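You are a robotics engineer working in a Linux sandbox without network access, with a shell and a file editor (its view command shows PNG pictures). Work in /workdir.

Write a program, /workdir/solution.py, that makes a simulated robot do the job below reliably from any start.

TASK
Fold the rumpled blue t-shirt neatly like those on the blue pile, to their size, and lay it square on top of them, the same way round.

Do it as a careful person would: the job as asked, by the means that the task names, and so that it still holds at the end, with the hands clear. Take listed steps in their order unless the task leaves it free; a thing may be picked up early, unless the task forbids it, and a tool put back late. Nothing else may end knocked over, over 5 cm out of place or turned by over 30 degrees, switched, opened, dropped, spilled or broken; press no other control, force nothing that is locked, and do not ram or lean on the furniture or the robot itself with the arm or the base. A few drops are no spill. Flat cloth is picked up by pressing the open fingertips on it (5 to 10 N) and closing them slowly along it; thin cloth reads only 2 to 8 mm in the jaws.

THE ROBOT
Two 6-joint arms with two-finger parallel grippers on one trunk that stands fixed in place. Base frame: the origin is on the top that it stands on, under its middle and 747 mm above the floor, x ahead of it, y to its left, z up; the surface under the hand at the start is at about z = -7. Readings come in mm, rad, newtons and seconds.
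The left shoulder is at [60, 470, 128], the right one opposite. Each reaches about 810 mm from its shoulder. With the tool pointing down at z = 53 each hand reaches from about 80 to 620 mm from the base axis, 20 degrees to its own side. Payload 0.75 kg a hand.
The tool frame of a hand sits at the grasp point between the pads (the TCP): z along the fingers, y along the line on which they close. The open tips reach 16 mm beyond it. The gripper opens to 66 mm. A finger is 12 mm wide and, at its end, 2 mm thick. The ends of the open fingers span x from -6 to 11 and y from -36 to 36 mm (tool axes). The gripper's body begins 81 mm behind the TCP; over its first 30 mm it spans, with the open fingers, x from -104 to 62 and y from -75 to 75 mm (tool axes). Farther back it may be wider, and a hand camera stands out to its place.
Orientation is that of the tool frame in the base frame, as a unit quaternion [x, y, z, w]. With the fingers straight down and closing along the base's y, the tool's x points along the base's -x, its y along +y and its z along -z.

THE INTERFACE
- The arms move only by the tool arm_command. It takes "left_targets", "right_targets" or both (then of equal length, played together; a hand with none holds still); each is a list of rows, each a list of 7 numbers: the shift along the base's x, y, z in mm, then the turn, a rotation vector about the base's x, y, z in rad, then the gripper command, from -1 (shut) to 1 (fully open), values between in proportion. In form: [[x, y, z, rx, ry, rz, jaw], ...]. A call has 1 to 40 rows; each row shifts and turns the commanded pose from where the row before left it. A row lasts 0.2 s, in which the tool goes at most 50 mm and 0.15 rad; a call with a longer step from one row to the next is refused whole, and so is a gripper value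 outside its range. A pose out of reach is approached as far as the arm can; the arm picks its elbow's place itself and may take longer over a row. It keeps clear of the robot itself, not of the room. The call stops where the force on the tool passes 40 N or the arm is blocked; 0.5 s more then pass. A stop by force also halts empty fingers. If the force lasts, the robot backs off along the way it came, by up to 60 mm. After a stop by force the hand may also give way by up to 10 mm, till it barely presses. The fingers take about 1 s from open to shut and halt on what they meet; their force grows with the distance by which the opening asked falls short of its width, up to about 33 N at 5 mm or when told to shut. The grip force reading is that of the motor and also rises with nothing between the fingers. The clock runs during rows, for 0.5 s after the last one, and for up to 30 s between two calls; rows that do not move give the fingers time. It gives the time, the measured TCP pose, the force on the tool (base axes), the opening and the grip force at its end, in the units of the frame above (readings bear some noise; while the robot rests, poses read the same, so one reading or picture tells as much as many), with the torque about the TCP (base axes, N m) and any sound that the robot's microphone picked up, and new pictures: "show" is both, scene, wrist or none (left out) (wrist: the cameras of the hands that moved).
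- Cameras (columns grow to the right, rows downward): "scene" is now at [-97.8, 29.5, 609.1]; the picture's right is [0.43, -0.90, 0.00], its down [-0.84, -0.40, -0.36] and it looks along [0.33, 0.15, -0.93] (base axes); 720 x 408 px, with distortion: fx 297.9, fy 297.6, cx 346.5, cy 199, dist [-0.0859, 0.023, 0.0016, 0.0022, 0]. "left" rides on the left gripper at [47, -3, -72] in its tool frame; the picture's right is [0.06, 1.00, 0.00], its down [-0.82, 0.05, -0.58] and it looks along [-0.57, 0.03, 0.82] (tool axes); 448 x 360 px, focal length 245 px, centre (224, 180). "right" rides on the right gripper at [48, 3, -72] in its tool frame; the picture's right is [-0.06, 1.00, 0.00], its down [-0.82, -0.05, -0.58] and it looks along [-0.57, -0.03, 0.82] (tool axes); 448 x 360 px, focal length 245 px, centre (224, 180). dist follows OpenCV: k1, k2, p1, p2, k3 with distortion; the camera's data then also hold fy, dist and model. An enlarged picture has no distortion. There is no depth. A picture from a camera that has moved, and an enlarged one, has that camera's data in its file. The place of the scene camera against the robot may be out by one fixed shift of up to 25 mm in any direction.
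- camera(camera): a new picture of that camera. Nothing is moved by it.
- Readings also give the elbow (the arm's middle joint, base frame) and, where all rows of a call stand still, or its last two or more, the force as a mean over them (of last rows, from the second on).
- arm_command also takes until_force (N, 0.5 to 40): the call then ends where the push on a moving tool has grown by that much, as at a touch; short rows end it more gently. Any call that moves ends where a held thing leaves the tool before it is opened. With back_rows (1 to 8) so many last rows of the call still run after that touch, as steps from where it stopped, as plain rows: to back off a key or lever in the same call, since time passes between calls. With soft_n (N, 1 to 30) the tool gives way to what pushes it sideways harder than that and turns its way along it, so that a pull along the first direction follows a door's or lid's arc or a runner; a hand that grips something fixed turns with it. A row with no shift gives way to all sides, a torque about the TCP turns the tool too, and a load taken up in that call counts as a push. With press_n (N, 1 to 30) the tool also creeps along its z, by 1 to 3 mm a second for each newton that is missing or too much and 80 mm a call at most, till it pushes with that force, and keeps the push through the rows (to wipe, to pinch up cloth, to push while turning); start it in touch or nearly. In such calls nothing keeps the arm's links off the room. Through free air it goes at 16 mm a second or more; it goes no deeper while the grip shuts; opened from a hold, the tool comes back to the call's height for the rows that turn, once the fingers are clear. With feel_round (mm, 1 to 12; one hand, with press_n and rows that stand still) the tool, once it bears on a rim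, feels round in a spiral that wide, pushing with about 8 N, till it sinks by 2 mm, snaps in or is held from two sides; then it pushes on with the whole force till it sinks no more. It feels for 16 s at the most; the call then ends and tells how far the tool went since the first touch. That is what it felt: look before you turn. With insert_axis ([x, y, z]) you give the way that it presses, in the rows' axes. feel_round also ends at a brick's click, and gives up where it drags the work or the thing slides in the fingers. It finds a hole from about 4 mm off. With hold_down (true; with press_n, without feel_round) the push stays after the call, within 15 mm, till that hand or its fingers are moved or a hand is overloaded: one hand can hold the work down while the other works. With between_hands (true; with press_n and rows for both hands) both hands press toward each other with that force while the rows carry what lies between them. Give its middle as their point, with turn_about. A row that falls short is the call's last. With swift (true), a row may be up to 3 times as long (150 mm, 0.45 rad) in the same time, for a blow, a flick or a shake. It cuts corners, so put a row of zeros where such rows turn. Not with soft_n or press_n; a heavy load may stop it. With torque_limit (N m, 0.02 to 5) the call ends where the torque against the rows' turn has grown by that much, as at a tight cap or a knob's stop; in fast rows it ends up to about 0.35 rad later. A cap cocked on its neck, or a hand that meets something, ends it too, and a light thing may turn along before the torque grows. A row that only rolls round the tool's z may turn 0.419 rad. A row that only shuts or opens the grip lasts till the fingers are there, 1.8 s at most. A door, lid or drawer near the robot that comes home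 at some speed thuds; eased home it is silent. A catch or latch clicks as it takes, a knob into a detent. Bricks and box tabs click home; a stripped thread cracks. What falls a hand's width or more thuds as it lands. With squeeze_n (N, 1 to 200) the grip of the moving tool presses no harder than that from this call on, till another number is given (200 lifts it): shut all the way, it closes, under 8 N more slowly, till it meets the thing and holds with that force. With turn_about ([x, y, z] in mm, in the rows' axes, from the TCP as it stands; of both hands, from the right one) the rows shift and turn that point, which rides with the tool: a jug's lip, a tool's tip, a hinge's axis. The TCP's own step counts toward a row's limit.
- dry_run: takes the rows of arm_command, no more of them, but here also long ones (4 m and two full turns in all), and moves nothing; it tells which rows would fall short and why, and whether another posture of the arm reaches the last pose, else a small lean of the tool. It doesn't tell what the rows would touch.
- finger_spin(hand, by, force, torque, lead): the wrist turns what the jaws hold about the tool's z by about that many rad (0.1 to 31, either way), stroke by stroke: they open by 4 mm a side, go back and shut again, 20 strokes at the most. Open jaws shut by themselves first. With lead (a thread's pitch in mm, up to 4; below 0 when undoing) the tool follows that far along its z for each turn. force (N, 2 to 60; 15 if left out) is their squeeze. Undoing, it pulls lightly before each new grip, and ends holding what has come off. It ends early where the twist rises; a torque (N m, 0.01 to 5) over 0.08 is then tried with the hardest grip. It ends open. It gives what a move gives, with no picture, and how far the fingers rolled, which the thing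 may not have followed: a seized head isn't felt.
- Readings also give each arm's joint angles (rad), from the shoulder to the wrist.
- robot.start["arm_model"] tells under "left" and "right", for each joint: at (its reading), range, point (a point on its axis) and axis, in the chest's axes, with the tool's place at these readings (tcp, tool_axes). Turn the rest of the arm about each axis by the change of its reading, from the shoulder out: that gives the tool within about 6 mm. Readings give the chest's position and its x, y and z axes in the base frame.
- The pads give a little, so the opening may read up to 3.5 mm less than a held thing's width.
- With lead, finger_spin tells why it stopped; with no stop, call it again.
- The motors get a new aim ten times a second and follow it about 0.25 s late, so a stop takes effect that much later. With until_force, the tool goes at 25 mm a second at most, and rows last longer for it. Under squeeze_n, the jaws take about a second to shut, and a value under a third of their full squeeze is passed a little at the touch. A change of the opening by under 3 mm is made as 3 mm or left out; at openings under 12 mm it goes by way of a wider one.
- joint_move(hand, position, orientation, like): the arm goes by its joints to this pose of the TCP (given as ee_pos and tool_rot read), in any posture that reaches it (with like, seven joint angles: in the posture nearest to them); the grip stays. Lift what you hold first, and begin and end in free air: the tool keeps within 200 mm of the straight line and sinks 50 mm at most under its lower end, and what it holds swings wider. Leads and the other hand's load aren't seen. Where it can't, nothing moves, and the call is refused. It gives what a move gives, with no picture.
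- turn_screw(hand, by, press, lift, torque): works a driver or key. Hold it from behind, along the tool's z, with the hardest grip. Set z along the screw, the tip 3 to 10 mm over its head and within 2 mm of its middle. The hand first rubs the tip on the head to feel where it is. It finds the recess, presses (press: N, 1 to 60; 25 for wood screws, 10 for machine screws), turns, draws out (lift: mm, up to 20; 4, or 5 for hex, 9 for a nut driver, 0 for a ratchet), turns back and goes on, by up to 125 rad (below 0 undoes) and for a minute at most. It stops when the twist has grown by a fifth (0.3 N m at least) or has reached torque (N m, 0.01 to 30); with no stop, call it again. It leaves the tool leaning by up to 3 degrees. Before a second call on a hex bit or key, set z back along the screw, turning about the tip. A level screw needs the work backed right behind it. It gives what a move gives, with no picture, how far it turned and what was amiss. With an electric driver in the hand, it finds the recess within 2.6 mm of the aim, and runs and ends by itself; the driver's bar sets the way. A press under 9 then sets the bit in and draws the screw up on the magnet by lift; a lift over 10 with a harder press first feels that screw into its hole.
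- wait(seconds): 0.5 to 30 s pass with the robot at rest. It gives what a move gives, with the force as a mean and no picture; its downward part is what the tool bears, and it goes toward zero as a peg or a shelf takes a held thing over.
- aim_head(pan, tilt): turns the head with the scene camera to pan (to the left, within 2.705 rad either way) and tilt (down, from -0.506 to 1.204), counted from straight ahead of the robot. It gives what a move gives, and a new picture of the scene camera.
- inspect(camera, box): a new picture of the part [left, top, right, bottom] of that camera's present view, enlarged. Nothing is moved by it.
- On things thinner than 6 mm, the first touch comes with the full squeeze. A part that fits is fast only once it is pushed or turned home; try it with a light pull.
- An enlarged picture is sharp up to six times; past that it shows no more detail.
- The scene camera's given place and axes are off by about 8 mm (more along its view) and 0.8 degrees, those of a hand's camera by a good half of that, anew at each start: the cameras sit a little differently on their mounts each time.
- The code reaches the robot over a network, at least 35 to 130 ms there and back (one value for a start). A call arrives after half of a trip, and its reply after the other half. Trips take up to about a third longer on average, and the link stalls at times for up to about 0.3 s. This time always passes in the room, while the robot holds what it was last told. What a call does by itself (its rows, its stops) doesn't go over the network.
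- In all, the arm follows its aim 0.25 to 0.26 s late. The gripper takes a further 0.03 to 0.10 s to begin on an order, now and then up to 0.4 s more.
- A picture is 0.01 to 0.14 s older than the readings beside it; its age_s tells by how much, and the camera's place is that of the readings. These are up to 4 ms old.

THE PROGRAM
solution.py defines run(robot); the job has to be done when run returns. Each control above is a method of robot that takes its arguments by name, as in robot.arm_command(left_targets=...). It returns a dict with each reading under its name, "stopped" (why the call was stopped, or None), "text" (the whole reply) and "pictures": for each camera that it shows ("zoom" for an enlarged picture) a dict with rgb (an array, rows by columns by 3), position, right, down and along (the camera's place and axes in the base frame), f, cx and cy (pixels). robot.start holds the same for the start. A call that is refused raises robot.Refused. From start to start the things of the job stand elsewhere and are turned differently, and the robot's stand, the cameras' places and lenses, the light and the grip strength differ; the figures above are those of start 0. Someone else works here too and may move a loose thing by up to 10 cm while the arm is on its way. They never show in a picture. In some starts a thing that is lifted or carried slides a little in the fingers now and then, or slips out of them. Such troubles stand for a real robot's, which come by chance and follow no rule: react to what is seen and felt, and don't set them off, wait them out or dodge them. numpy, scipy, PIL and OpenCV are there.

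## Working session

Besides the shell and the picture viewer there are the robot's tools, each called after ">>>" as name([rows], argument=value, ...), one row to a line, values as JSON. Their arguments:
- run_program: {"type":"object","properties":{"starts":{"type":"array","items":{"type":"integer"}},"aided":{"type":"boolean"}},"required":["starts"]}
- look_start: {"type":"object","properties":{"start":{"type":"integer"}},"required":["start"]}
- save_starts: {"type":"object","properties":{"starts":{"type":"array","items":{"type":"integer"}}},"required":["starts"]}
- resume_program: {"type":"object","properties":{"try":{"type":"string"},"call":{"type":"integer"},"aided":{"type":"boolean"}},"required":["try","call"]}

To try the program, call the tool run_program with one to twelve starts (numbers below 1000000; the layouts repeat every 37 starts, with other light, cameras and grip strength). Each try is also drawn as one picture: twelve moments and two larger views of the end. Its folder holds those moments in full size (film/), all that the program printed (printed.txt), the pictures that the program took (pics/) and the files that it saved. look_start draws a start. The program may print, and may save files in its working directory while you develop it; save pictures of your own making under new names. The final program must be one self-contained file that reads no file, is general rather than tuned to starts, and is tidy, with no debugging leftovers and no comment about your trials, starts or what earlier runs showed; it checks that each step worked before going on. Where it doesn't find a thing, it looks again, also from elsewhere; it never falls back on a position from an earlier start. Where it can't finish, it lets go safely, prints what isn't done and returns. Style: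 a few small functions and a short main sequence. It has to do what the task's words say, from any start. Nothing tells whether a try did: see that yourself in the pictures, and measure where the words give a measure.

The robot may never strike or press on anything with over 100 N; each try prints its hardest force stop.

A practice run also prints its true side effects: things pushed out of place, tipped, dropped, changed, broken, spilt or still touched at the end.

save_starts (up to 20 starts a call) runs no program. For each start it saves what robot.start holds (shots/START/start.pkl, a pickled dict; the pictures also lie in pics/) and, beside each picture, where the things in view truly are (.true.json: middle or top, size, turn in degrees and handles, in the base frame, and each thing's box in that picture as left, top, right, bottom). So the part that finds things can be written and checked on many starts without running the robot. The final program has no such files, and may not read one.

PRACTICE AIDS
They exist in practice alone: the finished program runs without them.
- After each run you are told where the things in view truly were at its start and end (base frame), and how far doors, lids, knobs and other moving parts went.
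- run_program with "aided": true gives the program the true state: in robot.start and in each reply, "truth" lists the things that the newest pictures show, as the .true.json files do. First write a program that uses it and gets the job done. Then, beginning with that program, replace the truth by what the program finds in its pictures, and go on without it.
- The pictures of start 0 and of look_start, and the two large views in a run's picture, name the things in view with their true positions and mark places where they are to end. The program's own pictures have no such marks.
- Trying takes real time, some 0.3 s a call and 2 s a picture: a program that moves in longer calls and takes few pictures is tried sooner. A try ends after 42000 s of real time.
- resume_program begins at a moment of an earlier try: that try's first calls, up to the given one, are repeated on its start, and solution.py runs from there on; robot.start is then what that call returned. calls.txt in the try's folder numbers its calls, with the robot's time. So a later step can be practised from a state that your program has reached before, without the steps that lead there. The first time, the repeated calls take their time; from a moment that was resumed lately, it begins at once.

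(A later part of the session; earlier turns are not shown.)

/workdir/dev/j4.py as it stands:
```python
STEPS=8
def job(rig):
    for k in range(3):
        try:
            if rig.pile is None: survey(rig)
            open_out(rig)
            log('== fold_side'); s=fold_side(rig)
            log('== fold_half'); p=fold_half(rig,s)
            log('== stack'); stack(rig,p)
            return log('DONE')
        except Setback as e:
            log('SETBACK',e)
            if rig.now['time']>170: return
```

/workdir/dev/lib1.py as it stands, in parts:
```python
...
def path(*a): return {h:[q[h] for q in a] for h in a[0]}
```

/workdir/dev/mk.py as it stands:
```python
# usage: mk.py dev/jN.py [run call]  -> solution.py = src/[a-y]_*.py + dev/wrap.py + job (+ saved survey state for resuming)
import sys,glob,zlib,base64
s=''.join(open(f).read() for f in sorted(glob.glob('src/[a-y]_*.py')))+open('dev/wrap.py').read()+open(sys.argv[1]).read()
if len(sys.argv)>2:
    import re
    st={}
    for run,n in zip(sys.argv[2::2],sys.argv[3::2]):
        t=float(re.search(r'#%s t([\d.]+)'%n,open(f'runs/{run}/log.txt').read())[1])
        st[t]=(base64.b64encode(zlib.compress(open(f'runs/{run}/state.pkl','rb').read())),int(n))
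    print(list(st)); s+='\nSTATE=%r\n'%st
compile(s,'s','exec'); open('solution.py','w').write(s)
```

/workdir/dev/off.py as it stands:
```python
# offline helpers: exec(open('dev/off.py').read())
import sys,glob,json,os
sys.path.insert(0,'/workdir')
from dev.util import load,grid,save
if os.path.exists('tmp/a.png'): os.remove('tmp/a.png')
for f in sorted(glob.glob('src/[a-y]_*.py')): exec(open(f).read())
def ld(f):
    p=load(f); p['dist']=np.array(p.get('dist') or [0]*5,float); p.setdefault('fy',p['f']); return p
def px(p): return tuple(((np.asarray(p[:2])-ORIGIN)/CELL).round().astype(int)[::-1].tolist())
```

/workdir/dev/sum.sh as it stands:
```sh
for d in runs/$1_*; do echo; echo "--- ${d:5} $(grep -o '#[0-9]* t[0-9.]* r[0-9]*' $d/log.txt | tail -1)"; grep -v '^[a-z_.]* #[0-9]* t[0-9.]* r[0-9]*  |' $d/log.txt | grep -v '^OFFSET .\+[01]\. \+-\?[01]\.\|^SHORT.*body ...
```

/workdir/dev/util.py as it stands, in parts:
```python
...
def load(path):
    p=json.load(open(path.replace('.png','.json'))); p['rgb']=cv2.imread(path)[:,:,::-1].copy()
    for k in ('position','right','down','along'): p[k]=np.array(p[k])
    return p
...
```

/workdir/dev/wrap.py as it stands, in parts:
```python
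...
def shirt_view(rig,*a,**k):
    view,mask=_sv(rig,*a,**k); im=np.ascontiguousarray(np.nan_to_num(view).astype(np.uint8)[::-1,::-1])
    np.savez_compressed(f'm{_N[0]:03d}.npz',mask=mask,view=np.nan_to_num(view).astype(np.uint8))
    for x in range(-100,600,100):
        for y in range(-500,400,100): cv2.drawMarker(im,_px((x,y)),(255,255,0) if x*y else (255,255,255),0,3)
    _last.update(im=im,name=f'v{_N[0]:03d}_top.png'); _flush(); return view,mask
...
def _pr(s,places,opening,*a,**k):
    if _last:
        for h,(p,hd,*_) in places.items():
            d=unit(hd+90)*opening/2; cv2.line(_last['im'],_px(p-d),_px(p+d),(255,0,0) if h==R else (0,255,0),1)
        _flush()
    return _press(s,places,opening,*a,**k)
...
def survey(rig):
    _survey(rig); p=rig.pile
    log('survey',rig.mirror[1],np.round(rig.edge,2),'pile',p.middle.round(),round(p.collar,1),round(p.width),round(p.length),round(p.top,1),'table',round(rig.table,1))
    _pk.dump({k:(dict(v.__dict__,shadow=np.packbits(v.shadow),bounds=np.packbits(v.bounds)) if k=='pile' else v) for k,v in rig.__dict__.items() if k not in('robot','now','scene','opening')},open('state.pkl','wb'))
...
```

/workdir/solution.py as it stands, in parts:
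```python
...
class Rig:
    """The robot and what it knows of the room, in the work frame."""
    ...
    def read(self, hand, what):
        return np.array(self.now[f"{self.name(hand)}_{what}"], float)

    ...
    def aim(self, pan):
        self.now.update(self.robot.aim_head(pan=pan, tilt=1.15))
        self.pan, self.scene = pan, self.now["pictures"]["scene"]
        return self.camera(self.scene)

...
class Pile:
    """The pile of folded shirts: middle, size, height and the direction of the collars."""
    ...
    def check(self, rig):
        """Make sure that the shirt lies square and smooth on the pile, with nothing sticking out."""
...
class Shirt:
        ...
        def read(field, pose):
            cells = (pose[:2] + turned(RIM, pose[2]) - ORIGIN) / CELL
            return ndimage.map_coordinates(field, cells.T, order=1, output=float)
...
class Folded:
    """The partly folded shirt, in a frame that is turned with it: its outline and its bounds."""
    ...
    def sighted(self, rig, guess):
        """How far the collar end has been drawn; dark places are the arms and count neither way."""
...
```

>>> run_program(starts=[74,75,81,84,86,87,88,90,91,94,96,98], aided=true)

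```text
start 74: the program ran to its end; ended at 3 s after 3 calls; force stops 0; side effects: none; picture: runs/058_start74/film.png
truly, at the start (base frame, mm): rumpled blue t-shirt middle [189.0, 171.0, 17.0], its own corners (two of the hem, then the upper outer ends) [[205.0, 160.0, -7.0], [186.0, 224.0, -7.0], [173.0, 264.0, -3.0], [236.0, 83.0, -7.0]], the middle of its top edge [217.0, 282.0, -7.0], 24% lying open; folded blue t-shirt middle [135.0, -229.0, 44.0], turned -93.0 degrees; folded blue t-shirt middle [148.0, -231.0, 23.0], turned -92.0 degrees; folded blue t-shirt middle [139.0, -227.0, 2.0], turned -94.0 degrees
truly, at the end (base frame, mm): rumpled blue t-shirt middle [189.0, 171.0, 17.0], its own corners (two of the hem, then the upper outer ends) [[205.0, 160.0, -7.0], [186.0, 224.0, -7.0], [173.0, 264.0, -3.0], [236.0, 83.0, -7.0]], the middle of its top edge [217.0, 282.0, -7.0], 24% lying open; folded blue t-shirt middle [135.0, -229.0, 44.0], turned -93.0 degrees; folded blue t-shirt middle [148.0, -231.0, 23.0], turned -92.0 degrees; folded blue t-shirt middle [139.0, -227.0, 2.0], turned -94.0 degrees

start 75: the program ran to its end; ended at 5 s after 3 calls; force stops 0; side effects: none; picture: runs/058_start75/film.png
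truly, at the start (base frame, mm): rumpled blue t-shirt middle [290.0, -128.0, 16.0], its own corners (two of the hem, then the upper outer ends) [[274.0, -117.0, -8.0], [291.0, -181.0, -8.0], [302.0, -222.0, -4.0], [246.0, -39.0, -9.0]], the middle of its top edge [258.0, -239.0, -8.0], 24% lying open; folded blue t-shirt middle [255.0, 279.0, 43.0], turned 90.0 degrees; folded blue t-shirt middle [242.0, 280.0, 21.0], turned 92.0 degrees; folded blue t-shirt middle [251.0, 277.0, 1.0], turned 89.0 degrees
truly, at the end (base frame, mm): rumpled blue t-shirt middle [290.0, -128.0, 16.0], its own corners (two of the hem, then the upper outer ends) [[274.0, -117.0, -8.0], [291.0, -181.0, -8.0], [302.0, -222.0, -4.0], [246.0, -39.0, -9.0]], the middle of its top edge [258.0, -239.0, -8.0], 24% lying open; folded blue t-shirt middle [255.0, 279.0, 43.0], turned 90.0 degrees; folded blue t-shirt middle [242.0, 280.0, 21.0], turned 92.0 degrees; folded blue t-shirt middle [251.0, 277.0, 1.0], turned 89.0 degrees

start 81: the program ran to its end; ended at 4 s after 3 calls; force stops 0; side effects: none; picture: runs/058_start81/film.png
truly, at the start (base frame, mm): rumpled blue t-shirt middle [182.0, 146.0, 24.0], its own corners (two of the hem, then the upper outer ends) [[199.0, 138.0, 0.0], [171.0, 198.0, 0.0], [152.0, 236.0, 4.0], [242.0, 67.0, -1.0]], the middle of its top edge [192.0, 261.0, 0.0], 24% lying open; folded blue t-shirt middle [121.0, -224.0, 50.0], turned -96.0 degrees; folded blue t-shirt middle [134.0, -226.0, 29.0], turned -95.0 degrees; folded blue t-shirt middle [125.0, -222.0, 8.0], turned -97.0 degrees
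truly, at the end (base frame, mm): rumpled blue t-shirt middle [182.0, 146.0, 24.0], its own corners (two of the hem, then the upper outer ends) [[199.0, 138.0, 0.0], [171.0, 198.0, 0.0], [152.0, 236.0, 4.0], [242.0, 67.0, -1.0]], the middle of its top edge [192.0, 261.0, 0.0], 24% lying open; folded blue t-shirt middle [121.0, -224.0, 50.0], turned -96.0 degrees; folded blue t-shirt middle [134.0, -226.0, 29.0], turned -95.0 degrees; folded blue t-shirt middle [125.0, -222.0, 8.0], turned -97.0 degrees

start 84: the program ran to its end; ended at 4 s after 3 calls; force stops 0; side effects: none; picture: runs/058_start84/film.png
truly, at the start (base frame, mm): rumpled blue t-shirt middle [165.0, -198.0, 23.0], its own corners (two of the hem, then the upper outer ends) [[148.0, -190.0, -2.0], [177.0, -251.0, -2.0], [196.0, -288.0, 2.0], [106.0, -119.0, -2.0]], the middle of its top edge [155.0, -313.0, -2.0], 24% lying open; folded blue t-shirt middle [198.0, 261.0, 49.0], turned 90.0 degrees; folded blue t-shirt middle [185.0, 262.0, 28.0], turned 91.0 degrees; folded blue t-shirt middle [193.0, 259.0, 7.0], turned 89.0 degrees
truly, at the end (base frame, mm): rumpled blue t-shirt middle [165.0, -198.0, 23.0], its own corners (two of the hem, then the upper outer ends) [[148.0, -190.0, -2.0], [177.0, -251.0, -2.0], [196.0, -288.0, 2.0], [106.0, -119.0, -2.0]], the middle of its top edge [155.0, -313.0, -2.0], 24% lying open; folded blue t-shirt middle [198.0, 261.0, 49.0], turned 90.0 degrees; folded blue t-shirt middle [185.0, 262.0, 28.0], turned 91.0 degrees; folded blue t-shirt middle [193.0, 259.0, 7.0], turned 89.0 degrees

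start 86: the program ran to its end; ended at 4 s after 3 calls; force stops 0; side effects: none; picture: runs/058_start86/film.png
truly, at the start (base frame, mm): rumpled blue t-shirt middle [153.0, -241.0, 18.0], its own corners (two of the hem, then the upper outer ends) [[135.0, -235.0, -7.0], [170.0, -292.0, -7.0], [192.0, -327.0, -3.0], [85.0, -169.0, -7.0]], the middle of its top edge [155.0, -356.0, -7.0], 24% lying open; folded blue t-shirt middle [155.0, 195.0, 44.0], turned 84.0 degrees; folded blue t-shirt middle [142.0, 198.0, 23.0], turned 85.0 degrees; folded blue t-shirt middle [150.0, 193.0, 2.0], turned 82.0 degrees
truly, at the end (base frame, mm): rumpled blue t-shirt middle [153.0, -241.0, 18.0], its own corners (two of the hem, then the upper outer ends) [[135.0, -235.0, -7.0], [170.0, -292.0, -7.0], [192.0, -327.0, -3.0], [85.0, -169.0, -7.0]], the middle of its top edge [155.0, -356.0, -7.0], 24% lying open; folded blue t-shirt middle [155.0, 195.0, 44.0], turned 84.0 degrees; folded blue t-shirt middle [142.0, 198.0, 23.0], turned 85.0 degrees; folded blue t-shirt middle [150.0, 193.0, 2.0], turned 82.0 degrees

start 87: the program ran to its end; ended at 4 s after 3 calls; force stops 0; side effects: none; picture: runs/058_start87/film.png
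truly, at the start (base frame, mm): rumpled blue t-shirt middle [238.0, -104.0, 20.0], its own corners (two of the hem, then the upper outer ends) [[220.0, -98.0, -4.0], [255.0, -155.0, -4.0], [278.0, -190.0, 0.0], [171.0, -32.0, -5.0]], the middle of its top edge [240.0, -219.0, -4.0], 24% lying open; folded blue t-shirt middle [172.0, 247.0, 46.0], turned 93.0 degrees; folded blue t-shirt middle [159.0, 247.0, 25.0], turned 94.0 degrees; folded blue t-shirt middle [168.0, 244.0, 4.0], turned 91.0 degrees
truly, at the end (base frame, mm): rumpled blue t-shirt middle [238.0, -104.0, 20.0], its own corners (two of the hem, then the upper outer ends) [[220.0, -98.0, -4.0], [255.0, -155.0, -4.0], [278.0, -190.0, 0.0], [171.0, -32.0, -5.0]], the middle of its top edge [240.0, -219.0, -4.0], 24% lying open; folded blue t-shirt middle [172.0, 247.0, 46.0], turned 93.0 degrees; folded blue t-shirt middle [159.0, 247.0, 25.0], turned 94.0 degrees; folded blue t-shirt middle [168.0, 244.0, 4.0], turned 91.0 degrees

start 88: the program ran to its end; ended at 3 s after 3 calls; force stops 0; side effects: none; picture: runs/058_start88/film.png
truly, at the start (base frame, mm): rumpled blue t-shirt middle [255.0, -147.0, 20.0], its own corners (two of the hem, then the upper outer ends) [[242.0, -133.0, -4.0], [246.0, -199.0, -4.0], [249.0, -242.0, 0.0], [230.0, -51.0, -5.0]], the middle of its top edge [202.0, -249.0, -4.0], 24% lying open; folded blue t-shirt middle [257.0, 242.0, 46.0], turned 84.0 degrees; folded blue t-shirt middle [244.0, 244.0, 25.0], turned 85.0 degrees; folded blue t-shirt middle [252.0, 240.0, 4.0], turned 83.0 degrees
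truly, at the end (base frame, mm): rumpled blue t-shirt middle [255.0, -147.0, 20.0], its own corners (two of the hem, then the upper outer ends) [[242.0, -133.0, -4.0], [246.0, -199.0, -4.0], [249.0, -242.0, 0.0], [230.0, -51.0, -5.0]], the middle of its top edge [202.0, -249.0, -4.0], 24% lying open; folded blue t-shirt middle [257.0, 242.0, 46.0], turned 84.0 degrees; folded blue t-shirt middle [244.0, 244.0, 25.0], turned 85.0 degrees; folded blue t-shirt middle [252.0, 240.0, 4.0], turned 83.0 degrees

start 90: the program ran to its end; ended at 4 s after 3 calls; force stops 0; side effects: none; picture: runs/058_start90/film.png
truly, at the start (base frame, mm): rumpled blue t-shirt middle [224.0, -90.0, 21.0], its own corners (two of the hem, then the upper outer ends) [[210.0, -77.0, -3.0], [219.0, -143.0, -3.0], [226.0, -185.0, 1.0], [191.0, 3.0, -4.0]], the middle of its top edge [180.0, -196.0, -3.0], 24% lying open; folded blue t-shirt middle [175.0, 239.0, 47.0], turned 91.0 degrees; folded blue t-shirt middle [162.0, 240.0, 26.0], turned 92.0 degrees; folded blue t-shirt middle [171.0, 236.0, 5.0], turned 90.0 degrees
truly, at the end (base frame, mm): rumpled blue t-shirt middle [224.0, -90.0, 21.0], its own corners (two of the hem, then the upper outer ends) [[210.0, -77.0, -3.0], [219.0, -143.0, -3.0], [226.0, -185.0, 1.0], [191.0, 3.0, -4.0]], the middle of its top edge [180.0, -196.0, -3.0], 24% lying open; folded blue t-shirt middle [175.0, 239.0, 47.0], turned 91.0 degrees; folded blue t-shirt middle [162.0, 240.0, 26.0], turned 92.0 degrees; folded blue t-shirt middle [171.0, 236.0, 5.0], turned 90.0 degrees

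start 91: the program ran to its end; ended at 3 s after 3 calls; force stops 0; side effects: none; picture: runs/058_start91/film.png
truly, at the start (base frame, mm): rumpled blue t-shirt middle [283.0, -221.0, 22.0], its own corners (two of the hem, then the upper outer ends) [[264.0, -224.0, -2.0], [321.0, -258.0, -2.0], [358.0, -278.0, 2.0], [189.0, -189.0, -3.0]], the middle of its top edge [339.0, -321.0, -2.0], 24% lying open; folded blue t-shirt middle [209.0, 201.0, 48.0], turned 95.0 degrees; folded blue t-shirt middle [196.0, 201.0, 27.0], turned 96.0 degrees; folded blue t-shirt middle [205.0, 198.0, 7.0], turned 93.0 degrees
truly, at the end (base frame, mm): rumpled blue t-shirt middle [283.0, -221.0, 22.0], its own corners (two of the hem, then the upper outer ends) [[264.0, -224.0, -2.0], [321.0, -258.0, -2.0], [358.0, -278.0, 2.0], [189.0, -189.0, -3.0]], the middle of its top edge [339.0, -321.0, -2.0], 24% lying open; folded blue t-shirt middle [209.0, 201.0, 48.0], turned 95.0 degrees; folded blue t-shirt middle [196.0, 201.0, 27.0], turned 96.0 degrees; folded blue t-shirt middle [205.0, 198.0, 7.0], turned 93.0 degrees

start 94: the program ran to its end; ended at 4 s after 3 calls; force stops 0; side effects: none; picture: runs/058_start94/film.png
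truly, at the start (base frame, mm): rumpled blue t-shirt middle [240.0, -166.0, 20.0], its own corners (two of the hem, then the upper outer ends) [[223.0, -156.0, -4.0], [248.0, -219.0, -4.0], [264.0, -258.0, 0.0], [186.0, -83.0, -5.0]], the middle of its top edge [222.0, -279.0, -4.0], 24% lying open; folded blue t-shirt middle [168.0, 249.0, 46.0], turned 91.0 degrees; folded blue t-shirt middle [155.0, 250.0, 25.0], turned 92.0 degrees; folded blue t-shirt middle [163.0, 246.0, 4.0], turned 90.0 degrees
truly, at the end (base frame, mm): rumpled blue t-shirt middle [240.0, -166.0, 20.0], its own corners (two of the hem, then the upper outer ends) [[223.0, -156.0, -4.0], [248.0, -219.0, -4.0], [264.0, -258.0, 0.0], [186.0, -83.0, -5.0]], the middle of its top edge [222.0, -279.0, -4.0], 24% lying open; folded blue t-shirt middle [168.0, 249.0, 46.0], turned 91.0 degrees; folded blue t-shirt middle [155.0, 250.0, 25.0], turned 92.0 degrees; folded blue t-shirt middle [163.0, 246.0, 4.0], turned 90.0 degrees

start 96: the program ran to its end; ended at 4 s after 3 calls; force stops 0; side effects: none; picture: runs/058_start96/film.png
truly, at the start (base frame, mm): rumpled blue t-shirt middle [235.0, -209.0, 18.0], its own corners (two of the hem, then the upper outer ends) [[221.0, -196.0, -6.0], [228.0, -262.0, -6.0], [233.0, -304.0, -2.0], [205.0, -115.0, -7.0]], the middle of its top edge [188.0, -314.0, -6.0], 24% lying open; folded blue t-shirt middle [202.0, 172.0, 44.0], turned 90.0 degrees; folded blue t-shirt middle [189.0, 173.0, 23.0], turned 91.0 degrees; folded blue t-shirt middle [197.0, 169.0, 2.0], turned 88.0 degrees
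truly, at the end (base frame, mm): rumpled blue t-shirt middle [235.0, -209.0, 18.0], its own corners (two of the hem, then the upper outer ends) [[221.0, -196.0, -6.0], [228.0, -262.0, -6.0], [233.0, -304.0, -2.0], [205.0, -115.0, -7.0]], the middle of its top edge [188.0, -314.0, -6.0], 24% lying open; folded blue t-shirt middle [202.0, 172.0, 44.0], turned 90.0 degrees; folded blue t-shirt middle [189.0, 173.0, 23.0], turned 91.0 degrees; folded blue t-shirt middle [197.0, 169.0, 2.0], turned 88.0 degrees

start 98: the program ran to its end; ended at 4 s after 3 calls; force stops 0; side effects: none; picture: runs/058_start98/film.png
truly, at the start (base frame, mm): rumpled blue t-shirt middle [70.0, -185.0, 17.0], its own corners (two of the hem, then the upper outer ends) [[52.0, -181.0, -8.0], [93.0, -234.0, -8.0], [119.0, -267.0, -4.0], [-5.0, -121.0, -8.0]], the middle of its top edge [85.0, -299.0, -8.0], 24% lying open; folded blue t-shirt middle [77.0, 239.0, 43.0], turned 92.0 degrees; folded blue t-shirt middle [63.0, 240.0, 22.0], turned 93.0 degrees; folded blue t-shirt middle [72.0, 236.0, 1.0], turned 90.0 degrees
truly, at the end (base frame, mm): rumpled blue t-shirt middle [70.0, -185.0, 17.0], its own corners (two of the hem, then the upper outer ends) [[52.0, -181.0, -8.0], [93.0, -234.0, -8.0], [119.0, -267.0, -4.0], [-5.0, -121.0, -8.0]], the middle of its top edge [85.0, -299.0, -8.0], 24% lying open; folded blue t-shirt middle [77.0, 239.0, 43.0], turned 92.0 degrees; folded blue t-shirt middle [63.0, 240.0, 22.0], turned 93.0 degrees; folded blue t-shirt middle [72.0, 236.0, 1.0], turned 90.0 degrees
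```

```bash
cd /workdir; sed -i 's/89,20/99,20/; s/106,382/115,379/g' dev/sum.sh; bash dev/sum.sh 058 110; python3 dev/res.py 220 '058_*'
```

```text
--- 058_start74 #1 t2.0 r1
FAILED Traceback (most recent call last):; File "solution.py",line 1158,in run; job(rig); ~~~^^^^^; File "solution.py",line 1165,in job; if rig.pile is None: survey(rig); ~~~~~~^^^^^; File "solution.py",line 1143,in survey; _survey(rig); p=rig.pile; ~~~~~~~^^^^^; File "solution.py",line 589,in survey; top = rig.press({L: (pile.middle,bearing(L,pile.middle),0)},20,3,pile.top + 6); File "solution.py",line 1099,in _pr; d=unit(hd+90)*opening/2; cv2.line(_last['im'],_px(p-d),_px(p+d),(255,0,0) if h==R else (0,255,0),1); ~~~~~^^^^^^;KeyError: 'im';;
--- 058_start75 #1 t3.2 r2
FAILED Traceback (most recent call last):; File "solution.py",line 1158,in run; job(rig); ~~~^^^^^; File "solution.py",line 1165,in job; if rig.pile is None: survey(rig); ~~~~~~^^^^^; File "solution.py",line 1143,in survey; _survey(rig); p=rig.pile; ~~~~~~~^^^^^; File "solution.py",line 589,in survey; top = rig.press({L: (pile.middle,bearing(L,pile.middle),0)},20,3,pile.top + 6); File "solution.py",line 1099,in _pr; d=unit(hd+90)*opening/2; cv2.line(_last['im'],_px(p-d),_px(p+d),(255,0,0) if h==R else (0,255,0),1); ~~~~~^^^^^^;KeyError: 'im';;
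--- 058_start81 #1 t2.1 r1
FAILED Traceback (most recent call last):; File "solution.py",line 1158,in run; job(rig); ~~~^^^^^; File "solution.py",line 1165,in job; if rig.pile is None: survey(rig); ~~~~~~^^^^^; File "solution.py",line 1143,in survey; _survey(rig); p=rig.pile; ~~~~~~~^^^^^; File "solution.py",line 589,in survey; top = rig.press({L: (pile.middle,bearing(L,pile.middle),0)},20,3,pile.top + 6); File "solution.py",line 1099,in _pr; d=unit(hd+90)*opening/2; cv2.line(_last['im'],_px(p-d),_px(p+d),(255,0,0) if h==R else (0,255,0),1); ~~~~~^^^^^^;KeyError: 'im';;
--- 058_start84 #1 t2.0 r1
FAILED Traceback (most recent call last):; File "solution.py",line 1158,in run; job(rig); ~~~^^^^^; File "solution.py",line 1165,in job; if rig.pile is None: survey(rig); ~~~~~~^^^^^; File "solution.py",line 1143,in survey; _survey(rig); p=rig.pile; ~~~~~~~^^^^^; File "solution.py",line 589,in survey; top = rig.press({L: (pile.middle,bearing(L,pile.middle),0)},20,3,pile.top + 6); File "solution.py",line 1099,in _pr; d=unit(hd+90)*opening/2; cv2.line(_last['im'],_px(p-d),_px(p+d),(255,0,0) if h==R else (0,255,0),1); ~~~~~^^^^^^;KeyError: 'im';;
--- 058_start86 #1 t2.1 r1
FAILED Traceback (most recent call last):; File "solution.py",line 1158,in run; job(rig); ~~~^^^^^; File "solution.py",line 1165,in job; if rig.pile is None: survey(rig); ~~~~~~^^^^^; File "solution.py",line 1143,in survey; _survey(rig); p=rig.pile; ~~~~~~~^^^^^; File "solution.py",line 589,in survey; top = rig.press({L: (pile.middle,bearing(L,pile.middle),0)},20,3,pile.top + 6); File "solution.py",line 1099,in _pr; d=unit(hd+90)*opening/2; cv2.line(_last['im'],_px(p-d),_px(p+d),(255,0,0) if h==R else (0,255,0),1); ~~~~~^^^^^^;KeyError: 'im';;
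--- 058_start87 #1 t2.0 r1
FAILED Traceback (most recent call last):; File "solution.py",line 1158,in run; job(rig); ~~~^^^^^; File "solution.py",line 1165,in job; if rig.pile is None: survey(rig); ~~~~~~^^^^^; File "solution.py",line 1143,in survey; _survey(rig); p=rig.pile; ~~~~~~~^^^^^; File "solution.py",line 589,in survey; top = rig.press({L: (pile.middle,bearing(L,pile.middle),0)},20,3,pile.top + 6); File "solution.py",line 1099,in _pr; d=unit(hd+90)*opening/2; cv2.line(_last['im'],_px(p-d),_px(p+d),(255,0,0) if h==R else (0,255,0),1); ~~~~~^^^^^^;KeyError: 'im';;
--- 058_start88 #1 t2.0 r1
FAILED Traceback (most recent call last):; File "solution.py",line 1158,in run; job(rig); ~~~^^^^^; File "solution.py",line 1165,in job; if rig.pile is None: survey(rig); ~~~~~~^^^^^; File "solution.py",line 1143,in survey; _survey(rig); p=rig.pile; ~~~~~~~^^^^^; File "solution.py",line 589,in survey; top = rig.press({L: (pile.middle,bearing(L,pile.middle),0)},20,3,pile.top + 6); File "solution.py",line 1099,in _pr; d=unit(hd+90)*opening/2; cv2.line(_last['im'],_px(p-d),_px(p+d),(255,0,0) if h==R else (0,255,0),1); ~~~~~^^^^^^;KeyError: 'im';;
--- 058_start90 #1 t2.0 r1
FAILED Traceback (most recent call last):; File "solution.py",line 1158,in run; job(rig); ~~~^^^^^; File "solution.py",line 1165,in job; if rig.pile is None: survey(rig); ~~~~~~^^^^^; File "solution.py",line 1143,in survey; _survey(rig); p=rig.pile; ~~~~~~~^^^^^; File "solution.py",line 589,in survey; top = rig.press({L: (pile.middle,bearing(L,pile.middle),0)},20,3,pile.top + 6); File "solution.py",line 1099,in _pr; d=unit(hd+90)*opening/2; cv2.line(_last['im'],_px(p-d),_px(p+d),(255,0,0) if h==R else (0,255,0),1); ~~~~~^^^^^^;KeyError: 'im';;
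--- 058_start91 #1 t2.0 r1
FAILED Traceback (most recent call last):; File "solution.py",line 1158,in run; job(rig); ~~~^^^^^; File "solution.py",line 1165,in job; if rig.pile is None: survey(rig); ~~~~~~^^^^^; File "solution.py",line 1143,in survey; _survey(rig); p=rig.pile; ~~~~~~~^^^^^; File "solution.py",line 589,in survey; top = rig.press({L: (pile.middle,bearing(L,pile.middle),0)},20,3,pile.top + 6); File "solution.py",line 1099,in _pr; d=unit(hd+90)*opening/2; cv2.line(_last['im'],_px(p-d),_px(p+d),(255,0,0) if h==R else (0,255,0),1); ~~~~~^^^^^^;KeyError: 'im';;
--- 058_start94 #1 t2.2 r2
FAILED Traceback (most recent call last):; File "solution.py",line 1158,in run; job(rig); ~~~^^^^^; File "solution.py",line 1165,in job; if rig.pile is None: survey(rig); ~~~~~~^^^^^; File "solution.py",line 1143,in survey; _survey(rig); p=rig.pile; ~~~~~~~^^^^^; File "solution.py",line 589,in survey; top = rig.press({L: (pile.middle,bearing(L,pile.middle),0)},20,3,pile.top + 6); File "solution.py",line 1099,in _pr; d=unit(hd+90)*opening/2; cv2.line(_last['im'],_px(p-d),_px(p+d),(255,0,0) if h==R else (0,255,0),1); ~~~~~^^^^^^;KeyError: 'im';;
--- 058_start96 #1 t2.0 r1
FAILED Traceback (most recent call last):; File "solution.py",line 1158,in run; job(rig); ~~~^^^^^; File "solution.py",line 1165,in job; if rig.pile is None: survey(rig); ~~~~~~^^^^^; File "solution.py",line 1143,in survey; _survey(rig); p=rig.pile; ~~~~~~~^^^^^; File "solution.py",line 589,in survey; top = rig.press({L: (pile.middle,bearing(L,pile.middle),0)},20,3,pile.top + 6); File "solution.py",line 1099,in _pr; d=unit(hd+90)*opening/2; cv2.line(_last['im'],_px(p-d),_px(p+d),(255,0,0) if h==R else (0,255,0),1); ~~~~~^^^^^^;KeyError: 'im';;
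--- 058_start98 #1 t2.0 r1
FAILED Traceback (most recent call last):; File "solution.py",line 1158,in run; job(rig); ~~~^^^^^; File "solution.py",line 1165,in job; if rig.pile is None: survey(rig); ~~~~~~^^^^^; File "solution.py",line 1143,in survey; _survey(rig); p=rig.pile; ~~~~~~~^^^^^; File "solution.py",line 589,in survey; top = rig.press({L: (pile.middle,bearing(L,pile.middle),0)},20,3,pile.top + 6); File "solution.py",line 1099,in _pr; d=unit(hd+90)*opening/2; cv2.line(_last['im'],_px(p-d),_px(p+d),(255,0,0) if h==R else (0,255,0),1); ~~~~~^^^^^^;KeyError: 'im';;Traceback (most recent call last):
  File "/workdir/dev/res.py", line 19, in <module>
    save('tmp/a.png',grid(b+(a if '-p' in sys.argv else []),k))
                     ~~~~^^^^^^^^^^^^^^^^^^^^^^^^^^^^^^^^^^^^^
  File "/workdir/dev/util.py", line 22, in grid
    h=max(i.shape[0] for i in ims); w=max(i.shape[1] for i in ims)
ValueError: max() iterable argument is empty
```

View /workdir/tmp/a.png

```text
The path /workdir/tmp/a.png does not exist. Please provide a valid path.
```

```bash
cd /workdir && sed -i "s/^    if _last:$/    if 'im' in _last:/" dev/wrap.py && python3 dev/mk.py dev/j4.py && mkdir -p tmp/w && cd tmp/w && rm -f * && python3 - <<'E'
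import os,pickle,glob,sys
sys.path.insert(0,'/workdir')
from dev.util import load
exec(open('/workdir/solution.py').read())
d='/workdir/runs/048_start62'; st=pickle.load(open(d+'/state.pkl','rb')); zs=sorted(glob.glob(d+'/pics/*_zoom.png'))
class Rb:
    start={'time':0}; k=1
    def inspect(s,**k): return {'pictures':{'zoom':load(zs[Rb.k])}}
    def aim_head(s,**k): return {'pictures':{'scene':load(glob.glob(d+'/pics/*_scene.png')[0])}}
rig=Rig(Rb()); rig.__dict__.update({k:v for k,v in st.items() if k!='pile'}); rig.aim(0.0)
rig.pile=Pile(rig,58); _survey=lambda r:0; survey(rig); Rb.k=2; shirt_view(rig); Folded(rig,8).sighted(rig,np.array([0,10]))
Rb.k=-1
try: rig.pile.check(rig)
except Setback as e: print(e)
print(open('log.txt').read(),os.listdir('.'))
E
```

```text
the shirt does not lie smooth on the pile
survey 1.0 [440.   0.] pile [216. 208.] -180.0 188 224 58 table -4.0
FOLDED turn 12.0 near,far,right,left [  61.  240. -360. -114.] size 179 246 0.71
SIGHT [0 0] err False
OFFSET [ 17. -10.   4.] emblem 0.63 out 3296.0
TRUEPILE None
 ['state.pkl', 'log.txt', 'm000.npz', 'v000_top.png', 'v000_ws.png', 'v000_wp.png']
```

>>> run_program(starts=[74,75,81,84,86,87,88,90,91,94,96,98], aided=true)

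```text
start 74: the program ran to its end; ended at 203 s after 113 calls; force stops 0; side effects: shop shirt is still touched; picture: runs/059_start74/film.png
truly, at the start (base frame, mm): rumpled blue t-shirt middle [189.0, 171.0, 17.0], its own corners (two of the hem, then the upper outer ends) [[205.0, 160.0, -7.0], [186.0, 224.0, -7.0], [173.0, 264.0, -3.0], [236.0, 83.0, -7.0]], the middle of its top edge [217.0, 282.0, -7.0], 24% lying open; folded blue t-shirt middle [135.0, -229.0, 44.0], turned -93.0 degrees; folded blue t-shirt middle [148.0, -231.0, 23.0], turned -92.0 degrees; folded blue t-shirt middle [139.0, -227.0, 2.0], turned -94.0 degrees
truly, at the end (base frame, mm): rumpled blue t-shirt middle [352.0, 142.0, 0.0], its own corners (two of the hem, then the upper outer ends) [[332.0, -52.0, -3.0], [514.0, 15.0, -5.0], [304.0, 140.0, 6.0], [188.0, 227.0, 3.0]], the middle of its top edge [375.0, 343.0, 11.0], 61% lying open; folded blue t-shirt middle [148.0, -231.0, 23.0], turned -92.0 degrees; folded blue t-shirt middle [135.0, -229.0, 44.0], turned -93.0 degrees; folded blue t-shirt middle [139.0, -227.0, 2.0], turned -94.0 degrees

start 75: the program ran to its end; ended at 243 s after 121 calls; force stops 0; side effects: shop shirt is still touched; picture: runs/059_start75/film.png
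truly, at the start (base frame, mm): rumpled blue t-shirt middle [290.0, -128.0, 16.0], its own corners (two of the hem, then the upper outer ends) [[274.0, -117.0, -8.0], [291.0, -181.0, -8.0], [302.0, -222.0, -4.0], [246.0, -39.0, -9.0]], the middle of its top edge [258.0, -239.0, -8.0], 24% lying open; folded blue t-shirt middle [255.0, 279.0, 43.0], turned 90.0 degrees; folded blue t-shirt middle [242.0, 280.0, 21.0], turned 92.0 degrees; folded blue t-shirt middle [251.0, 277.0, 1.0], turned 89.0 degrees
truly, at the end (base frame, mm): rumpled blue t-shirt middle [296.0, -18.0, 2.0], its own corners (two of the hem, then the upper outer ends) [[243.0, -113.0, -2.0], [335.0, -123.0, -2.0], [240.0, -41.0, -6.0], [333.0, -56.0, 6.0]], the middle of its top edge [259.0, -120.0, -8.0], 27% lying open; folded blue t-shirt middle [251.0, 277.0, 1.0], turned 89.0 degrees; folded blue t-shirt middle [242.0, 280.0, 21.0], turned 92.0 degrees; folded blue t-shirt middle [254.0, 280.0, 43.0], turned 90.0 degrees

start 81: the program ran to its end; ended at 295 s after 152 calls; force stops 0; side effects: none; picture: runs/059_start81/film.png
truly, at the start (base frame, mm): rumpled blue t-shirt middle [182.0, 146.0, 24.0], its own corners (two of the hem, then the upper outer ends) [[199.0, 138.0, 0.0], [171.0, 198.0, 0.0], [152.0, 236.0, 4.0], [242.0, 67.0, -1.0]], the middle of its top edge [192.0, 261.0, 0.0], 24% lying open; folded blue t-shirt middle [121.0, -224.0, 50.0], turned -96.0 degrees; folded blue t-shirt middle [134.0, -226.0, 29.0], turned -95.0 degrees; folded blue t-shirt middle [125.0, -222.0, 8.0], turned -97.0 degrees
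truly, at the end (base frame, mm): rumpled blue t-shirt middle [98.0, -237.0, 74.0], its own corners (two of the hem, then the upper outer ends) [[194.0, -235.0, 65.0], [137.0, -276.0, 66.0], [122.0, -206.0, 66.0], [111.0, -259.0, 77.0]], the middle of its top edge [216.0, -268.0, 62.0], 28% lying open; folded blue t-shirt middle [121.0, -224.0, 50.0], turned -96.0 degrees; folded blue t-shirt middle [134.0, -226.0, 29.0], turned -95.0 degrees; folded blue t-shirt middle [125.0, -222.0, 8.0], turned -97.0 degrees

start 84: the program ran to its end; ended at 260 s after 133 calls; force stops 0; side effects: none; picture: runs/059_start84/film.png
truly, at the start (base frame, mm): rumpled blue t-shirt middle [165.0, -198.0, 23.0], its own corners (two of the hem, then the upper outer ends) [[148.0, -190.0, -2.0], [177.0, -251.0, -2.0], [196.0, -288.0, 2.0], [106.0, -119.0, -2.0]], the middle of its top edge [155.0, -313.0, -2.0], 24% lying open; folded blue t-shirt middle [198.0, 261.0, 49.0], turned 90.0 degrees; folded blue t-shirt middle [185.0, 262.0, 28.0], turned 91.0 degrees; folded blue t-shirt middle [193.0, 259.0, 7.0], turned 89.0 degrees
truly, at the end (base frame, mm): rumpled blue t-shirt middle [192.0, 247.0, 75.0], its own corners (two of the hem, then the upper outer ends) [[85.0, 198.0, 60.0], [123.0, 259.0, 78.0], [168.0, 213.0, 80.0], [180.0, 296.0, 71.0]], the middle of its top edge [88.0, 243.0, 69.0], 25% lying open; folded blue t-shirt middle [197.0, 261.0, 49.0], turned 90.0 degrees; folded blue t-shirt middle [184.0, 262.0, 28.0], turned 91.0 degrees; folded blue t-shirt middle [193.0, 259.0, 7.0], turned 89.0 degrees

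start 86: the program ran to its end; ended at 284 s after 137 calls; force stops 0; side effects: none; picture: runs/059_start86/film.png
truly, at the start (base frame, mm): rumpled blue t-shirt middle [153.0, -241.0, 18.0], its own corners (two of the hem, then the upper outer ends) [[135.0, -235.0, -7.0], [170.0, -292.0, -7.0], [192.0, -327.0, -3.0], [85.0, -169.0, -7.0]], the middle of its top edge [155.0, -356.0, -7.0], 24% lying open; folded blue t-shirt middle [155.0, 195.0, 44.0], turned 84.0 degrees; folded blue t-shirt middle [142.0, 198.0, 23.0], turned 85.0 degrees; folded blue t-shirt middle [150.0, 193.0, 2.0], turned 82.0 degrees
truly, at the end (base frame, mm): rumpled blue t-shirt middle [174.0, 152.0, 65.0], its own corners (two of the hem, then the upper outer ends) [[52.0, 116.0, 39.0], [211.0, 54.0, -4.0], [239.0, 219.0, 55.0], [187.0, 125.0, 55.0]], the middle of its top edge [56.0, 174.0, 56.0], 28% lying open; folded blue t-shirt middle [152.0, 198.0, 44.0], turned 81.0 degrees; folded blue t-shirt middle [142.0, 198.0, 23.0], turned 85.0 degrees; folded blue t-shirt middle [150.0, 194.0, 2.0], turned 82.0 degrees

start 87: the program ran to its end; ended at 241 s after 121 calls; force stops 0; side effects: shop shirt is still touched; picture: runs/059_start87/film.png
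truly, at the start (base frame, mm): rumpled blue t-shirt middle [238.0, -104.0, 20.0], its own corners (two of the hem, then the upper outer ends) [[220.0, -98.0, -4.0], [255.0, -155.0, -4.0], [278.0, -190.0, 0.0], [171.0, -32.0, -5.0]], the middle of its top edge [240.0, -219.0, -4.0], 24% lying open; folded blue t-shirt middle [172.0, 247.0, 46.0], turned 93.0 degrees; folded blue t-shirt middle [159.0, 247.0, 25.0], turned 94.0 degrees; folded blue t-shirt middle [168.0, 244.0, 4.0], turned 91.0 degrees
truly, at the end (base frame, mm): rumpled blue t-shirt middle [264.0, -13.0, 7.0], its own corners (two of the hem, then the upper outer ends) [[228.0, -103.0, 4.0], [293.0, -100.0, 7.0], [224.0, -53.0, -3.0], [325.0, -41.0, 4.0]], the middle of its top edge [240.0, -122.0, -4.0], 25% lying open; folded blue t-shirt middle [167.0, 245.0, 4.0], turned 91.0 degrees; folded blue t-shirt middle [158.0, 248.0, 25.0], turned 94.0 degrees; folded blue t-shirt middle [171.0, 248.0, 46.0], turned 93.0 degrees

start 88: the program ran to its end; ended at 289 s after 151 calls; force stops 0; side effects: none; picture: runs/059_start88/film.png
truly, at the start (base frame, mm): rumpled blue t-shirt middle [255.0, -147.0, 20.0], its own corners (two of the hem, then the upper outer ends) [[242.0, -133.0, -4.0], [246.0, -199.0, -4.0], [249.0, -242.0, 0.0], [230.0, -51.0, -5.0]], the middle of its top edge [202.0, -249.0, -4.0], 24% lying open; folded blue t-shirt middle [257.0, 242.0, 46.0], turned 84.0 degrees; folded blue t-shirt middle [244.0, 244.0, 25.0], turned 85.0 degrees; folded blue t-shirt middle [252.0, 240.0, 4.0], turned 83.0 degrees
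truly, at the end (base frame, mm): rumpled blue t-shirt middle [262.0, 228.0, 71.0], its own corners (two of the hem, then the upper outer ends) [[160.0, 210.0, 63.0], [170.0, 299.0, 61.0], [242.0, 187.0, 71.0], [254.0, 276.0, 63.0]], the middle of its top edge [158.0, 214.0, 75.0], 24% lying open; folded blue t-shirt middle [256.0, 242.0, 46.0], turned 84.0 degrees; folded blue t-shirt middle [244.0, 244.0, 25.0], turned 85.0 degrees; folded blue t-shirt middle [252.0, 240.0, 4.0], turned 83.0 degrees

start 90: the program ran to its end; ended at 351 s after 163 calls; force stops 0; side effects: shop shirt is still touched; picture: runs/059_start90/film.png
truly, at the start (base frame, mm): rumpled blue t-shirt middle [224.0, -90.0, 21.0], its own corners (two of the hem, then the upper outer ends) [[210.0, -77.0, -3.0], [219.0, -143.0, -3.0], [226.0, -185.0, 1.0], [191.0, 3.0, -4.0]], the middle of its top edge [180.0, -196.0, -3.0], 24% lying open; folded blue t-shirt middle [175.0, 239.0, 47.0], turned 91.0 degrees; folded blue t-shirt middle [162.0, 240.0, 26.0], turned 92.0 degrees; folded blue t-shirt middle [171.0, 236.0, 5.0], turned 90.0 degrees
truly, at the end (base frame, mm): rumpled blue t-shirt middle [240.0, -178.0, 15.0], its own corners (two of the hem, then the upper outer ends) [[318.0, -331.0, -3.0], [233.0, -339.0, -3.0], [249.0, -104.0, -4.0], [222.0, -50.0, 27.0]], the middle of its top edge [259.0, -42.0, 10.0], 36% lying open; folded blue t-shirt middle [171.0, 236.0, 5.0], turned 90.0 degrees; folded blue t-shirt middle [175.0, 239.0, 47.0], turned 91.0 degrees; folded blue t-shirt middle [162.0, 240.0, 26.0], turned 92.0 degrees

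start 91: the program ran to its end; ended at 258 s after 132 calls; force stops 0; side effects: none; picture: runs/059_start91/film.png
truly, at the start (base frame, mm): rumpled blue t-shirt middle [283.0, -221.0, 22.0], its own corners (two of the hem, then the upper outer ends) [[264.0, -224.0, -2.0], [321.0, -258.0, -2.0], [358.0, -278.0, 2.0], [189.0, -189.0, -3.0]], the middle of its top edge [339.0, -321.0, -2.0], 24% lying open; folded blue t-shirt middle [209.0, 201.0, 48.0], turned 95.0 degrees; folded blue t-shirt middle [196.0, 201.0, 27.0], turned 96.0 degrees; folded blue t-shirt middle [205.0, 198.0, 7.0], turned 93.0 degrees
truly, at the end (base frame, mm): rumpled blue t-shirt middle [198.0, 205.0, 74.0], its own corners (two of the hem, then the upper outer ends) [[96.0, 171.0, 63.0], [105.0, 246.0, 66.0], [175.0, 164.0, 80.0], [188.0, 240.0, 65.0]], the middle of its top edge [106.0, 204.0, 78.0], 24% lying open; folded blue t-shirt middle [208.0, 200.0, 48.0], turned 94.0 degrees; folded blue t-shirt middle [196.0, 201.0, 27.0], turned 96.0 degrees; folded blue t-shirt middle [205.0, 198.0, 7.0], turned 93.0 degrees

start 94: the program ran to its end; ended at 262 s after 131 calls; force stops 0; side effects: shop shirt is still touched; picture: runs/059_start94/film.png
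truly, at the start (base frame, mm): rumpled blue t-shirt middle [240.0, -166.0, 20.0], its own corners (two of the hem, then the upper outer ends) [[223.0, -156.0, -4.0], [248.0, -219.0, -4.0], [264.0, -258.0, 0.0], [186.0, -83.0, -5.0]], the middle of its top edge [222.0, -279.0, -4.0], 24% lying open; folded blue t-shirt middle [168.0, 249.0, 46.0], turned 91.0 degrees; folded blue t-shirt middle [155.0, 250.0, 25.0], turned 92.0 degrees; folded blue t-shirt middle [163.0, 246.0, 4.0], turned 90.0 degrees
truly, at the end (base frame, mm): rumpled blue t-shirt middle [238.0, -23.0, 10.0], its own corners (two of the hem, then the upper outer ends) [[228.0, -82.0, 5.0], [275.0, -90.0, 5.0], [198.0, -74.0, -3.0], [286.0, -39.0, 10.0]], the middle of its top edge [242.0, -144.0, -4.0], 26% lying open; folded blue t-shirt middle [163.0, 247.0, 4.0], turned 90.0 degrees; folded blue t-shirt middle [168.0, 249.0, 46.0], turned 91.0 degrees; folded blue t-shirt middle [155.0, 250.0, 25.0], turned 92.0 degrees

start 96: the program ran to its end; ended at 274 s after 135 calls; force stops 0; side effects: none; picture: runs/059_start96/film.png
truly, at the start (base frame, mm): rumpled blue t-shirt middle [235.0, -209.0, 18.0], its own corners (two of the hem, then the upper outer ends) [[221.0, -196.0, -6.0], [228.0, -262.0, -6.0], [233.0, -304.0, -2.0], [205.0, -115.0, -7.0]], the middle of its top edge [188.0, -314.0, -6.0], 24% lying open; folded blue t-shirt middle [202.0, 172.0, 44.0], turned 90.0 degrees; folded blue t-shirt middle [189.0, 173.0, 23.0], turned 91.0 degrees; folded blue t-shirt middle [197.0, 169.0, 2.0], turned 88.0 degrees
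truly, at the end (base frame, mm): rumpled blue t-shirt middle [198.0, 160.0, 68.0], its own corners (two of the hem, then the upper outer ends) [[96.0, 133.0, 62.0], [117.0, 173.0, 63.0], [181.0, 126.0, 68.0], [199.0, 198.0, 61.0]], the middle of its top edge [98.0, 150.0, 80.0], 25% lying open; folded blue t-shirt middle [200.0, 167.0, 44.0], turned 89.0 degrees; folded blue t-shirt middle [190.0, 171.0, 23.0], turned 90.0 degrees; folded blue t-shirt middle [197.0, 169.0, 2.0], turned 89.0 degrees

start 98: the program ran to its end; ended at 199 s after 103 calls; force stops 0; side effects: shop shirt is still touched; picture: runs/059_start98/film.png
truly, at the start (base frame, mm): rumpled blue t-shirt middle [70.0, -185.0, 17.0], its own corners (two of the hem, then the upper outer ends) [[52.0, -181.0, -8.0], [93.0, -234.0, -8.0], [119.0, -267.0, -4.0], [-5.0, -121.0, -8.0]], the middle of its top edge [85.0, -299.0, -8.0], 24% lying open; folded blue t-shirt middle [77.0, 239.0, 43.0], turned 92.0 degrees; folded blue t-shirt middle [63.0, 240.0, 22.0], turned 93.0 degrees; folded blue t-shirt middle [72.0, 236.0, 1.0], turned 90.0 degrees
truly, at the end (base frame, mm): rumpled blue t-shirt middle [240.0, -111.0, -12.0], its own corners (two of the hem, then the upper outer ends) [[302.0, -329.0, -4.0], [267.0, -178.0, -7.0], [316.0, 53.0, -114.0], [67.0, -165.0, -8.0]], the middle of its top edge [168.0, 53.0, -7.0], 57% lying open; folded blue t-shirt middle [72.0, 236.0, 1.0], turned 90.0 degrees; folded blue t-shirt middle [76.0, 239.0, 43.0], turned 91.0 degrees; folded blue t-shirt middle [63.0, 240.0, 22.0], turned 93.0 degrees
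```

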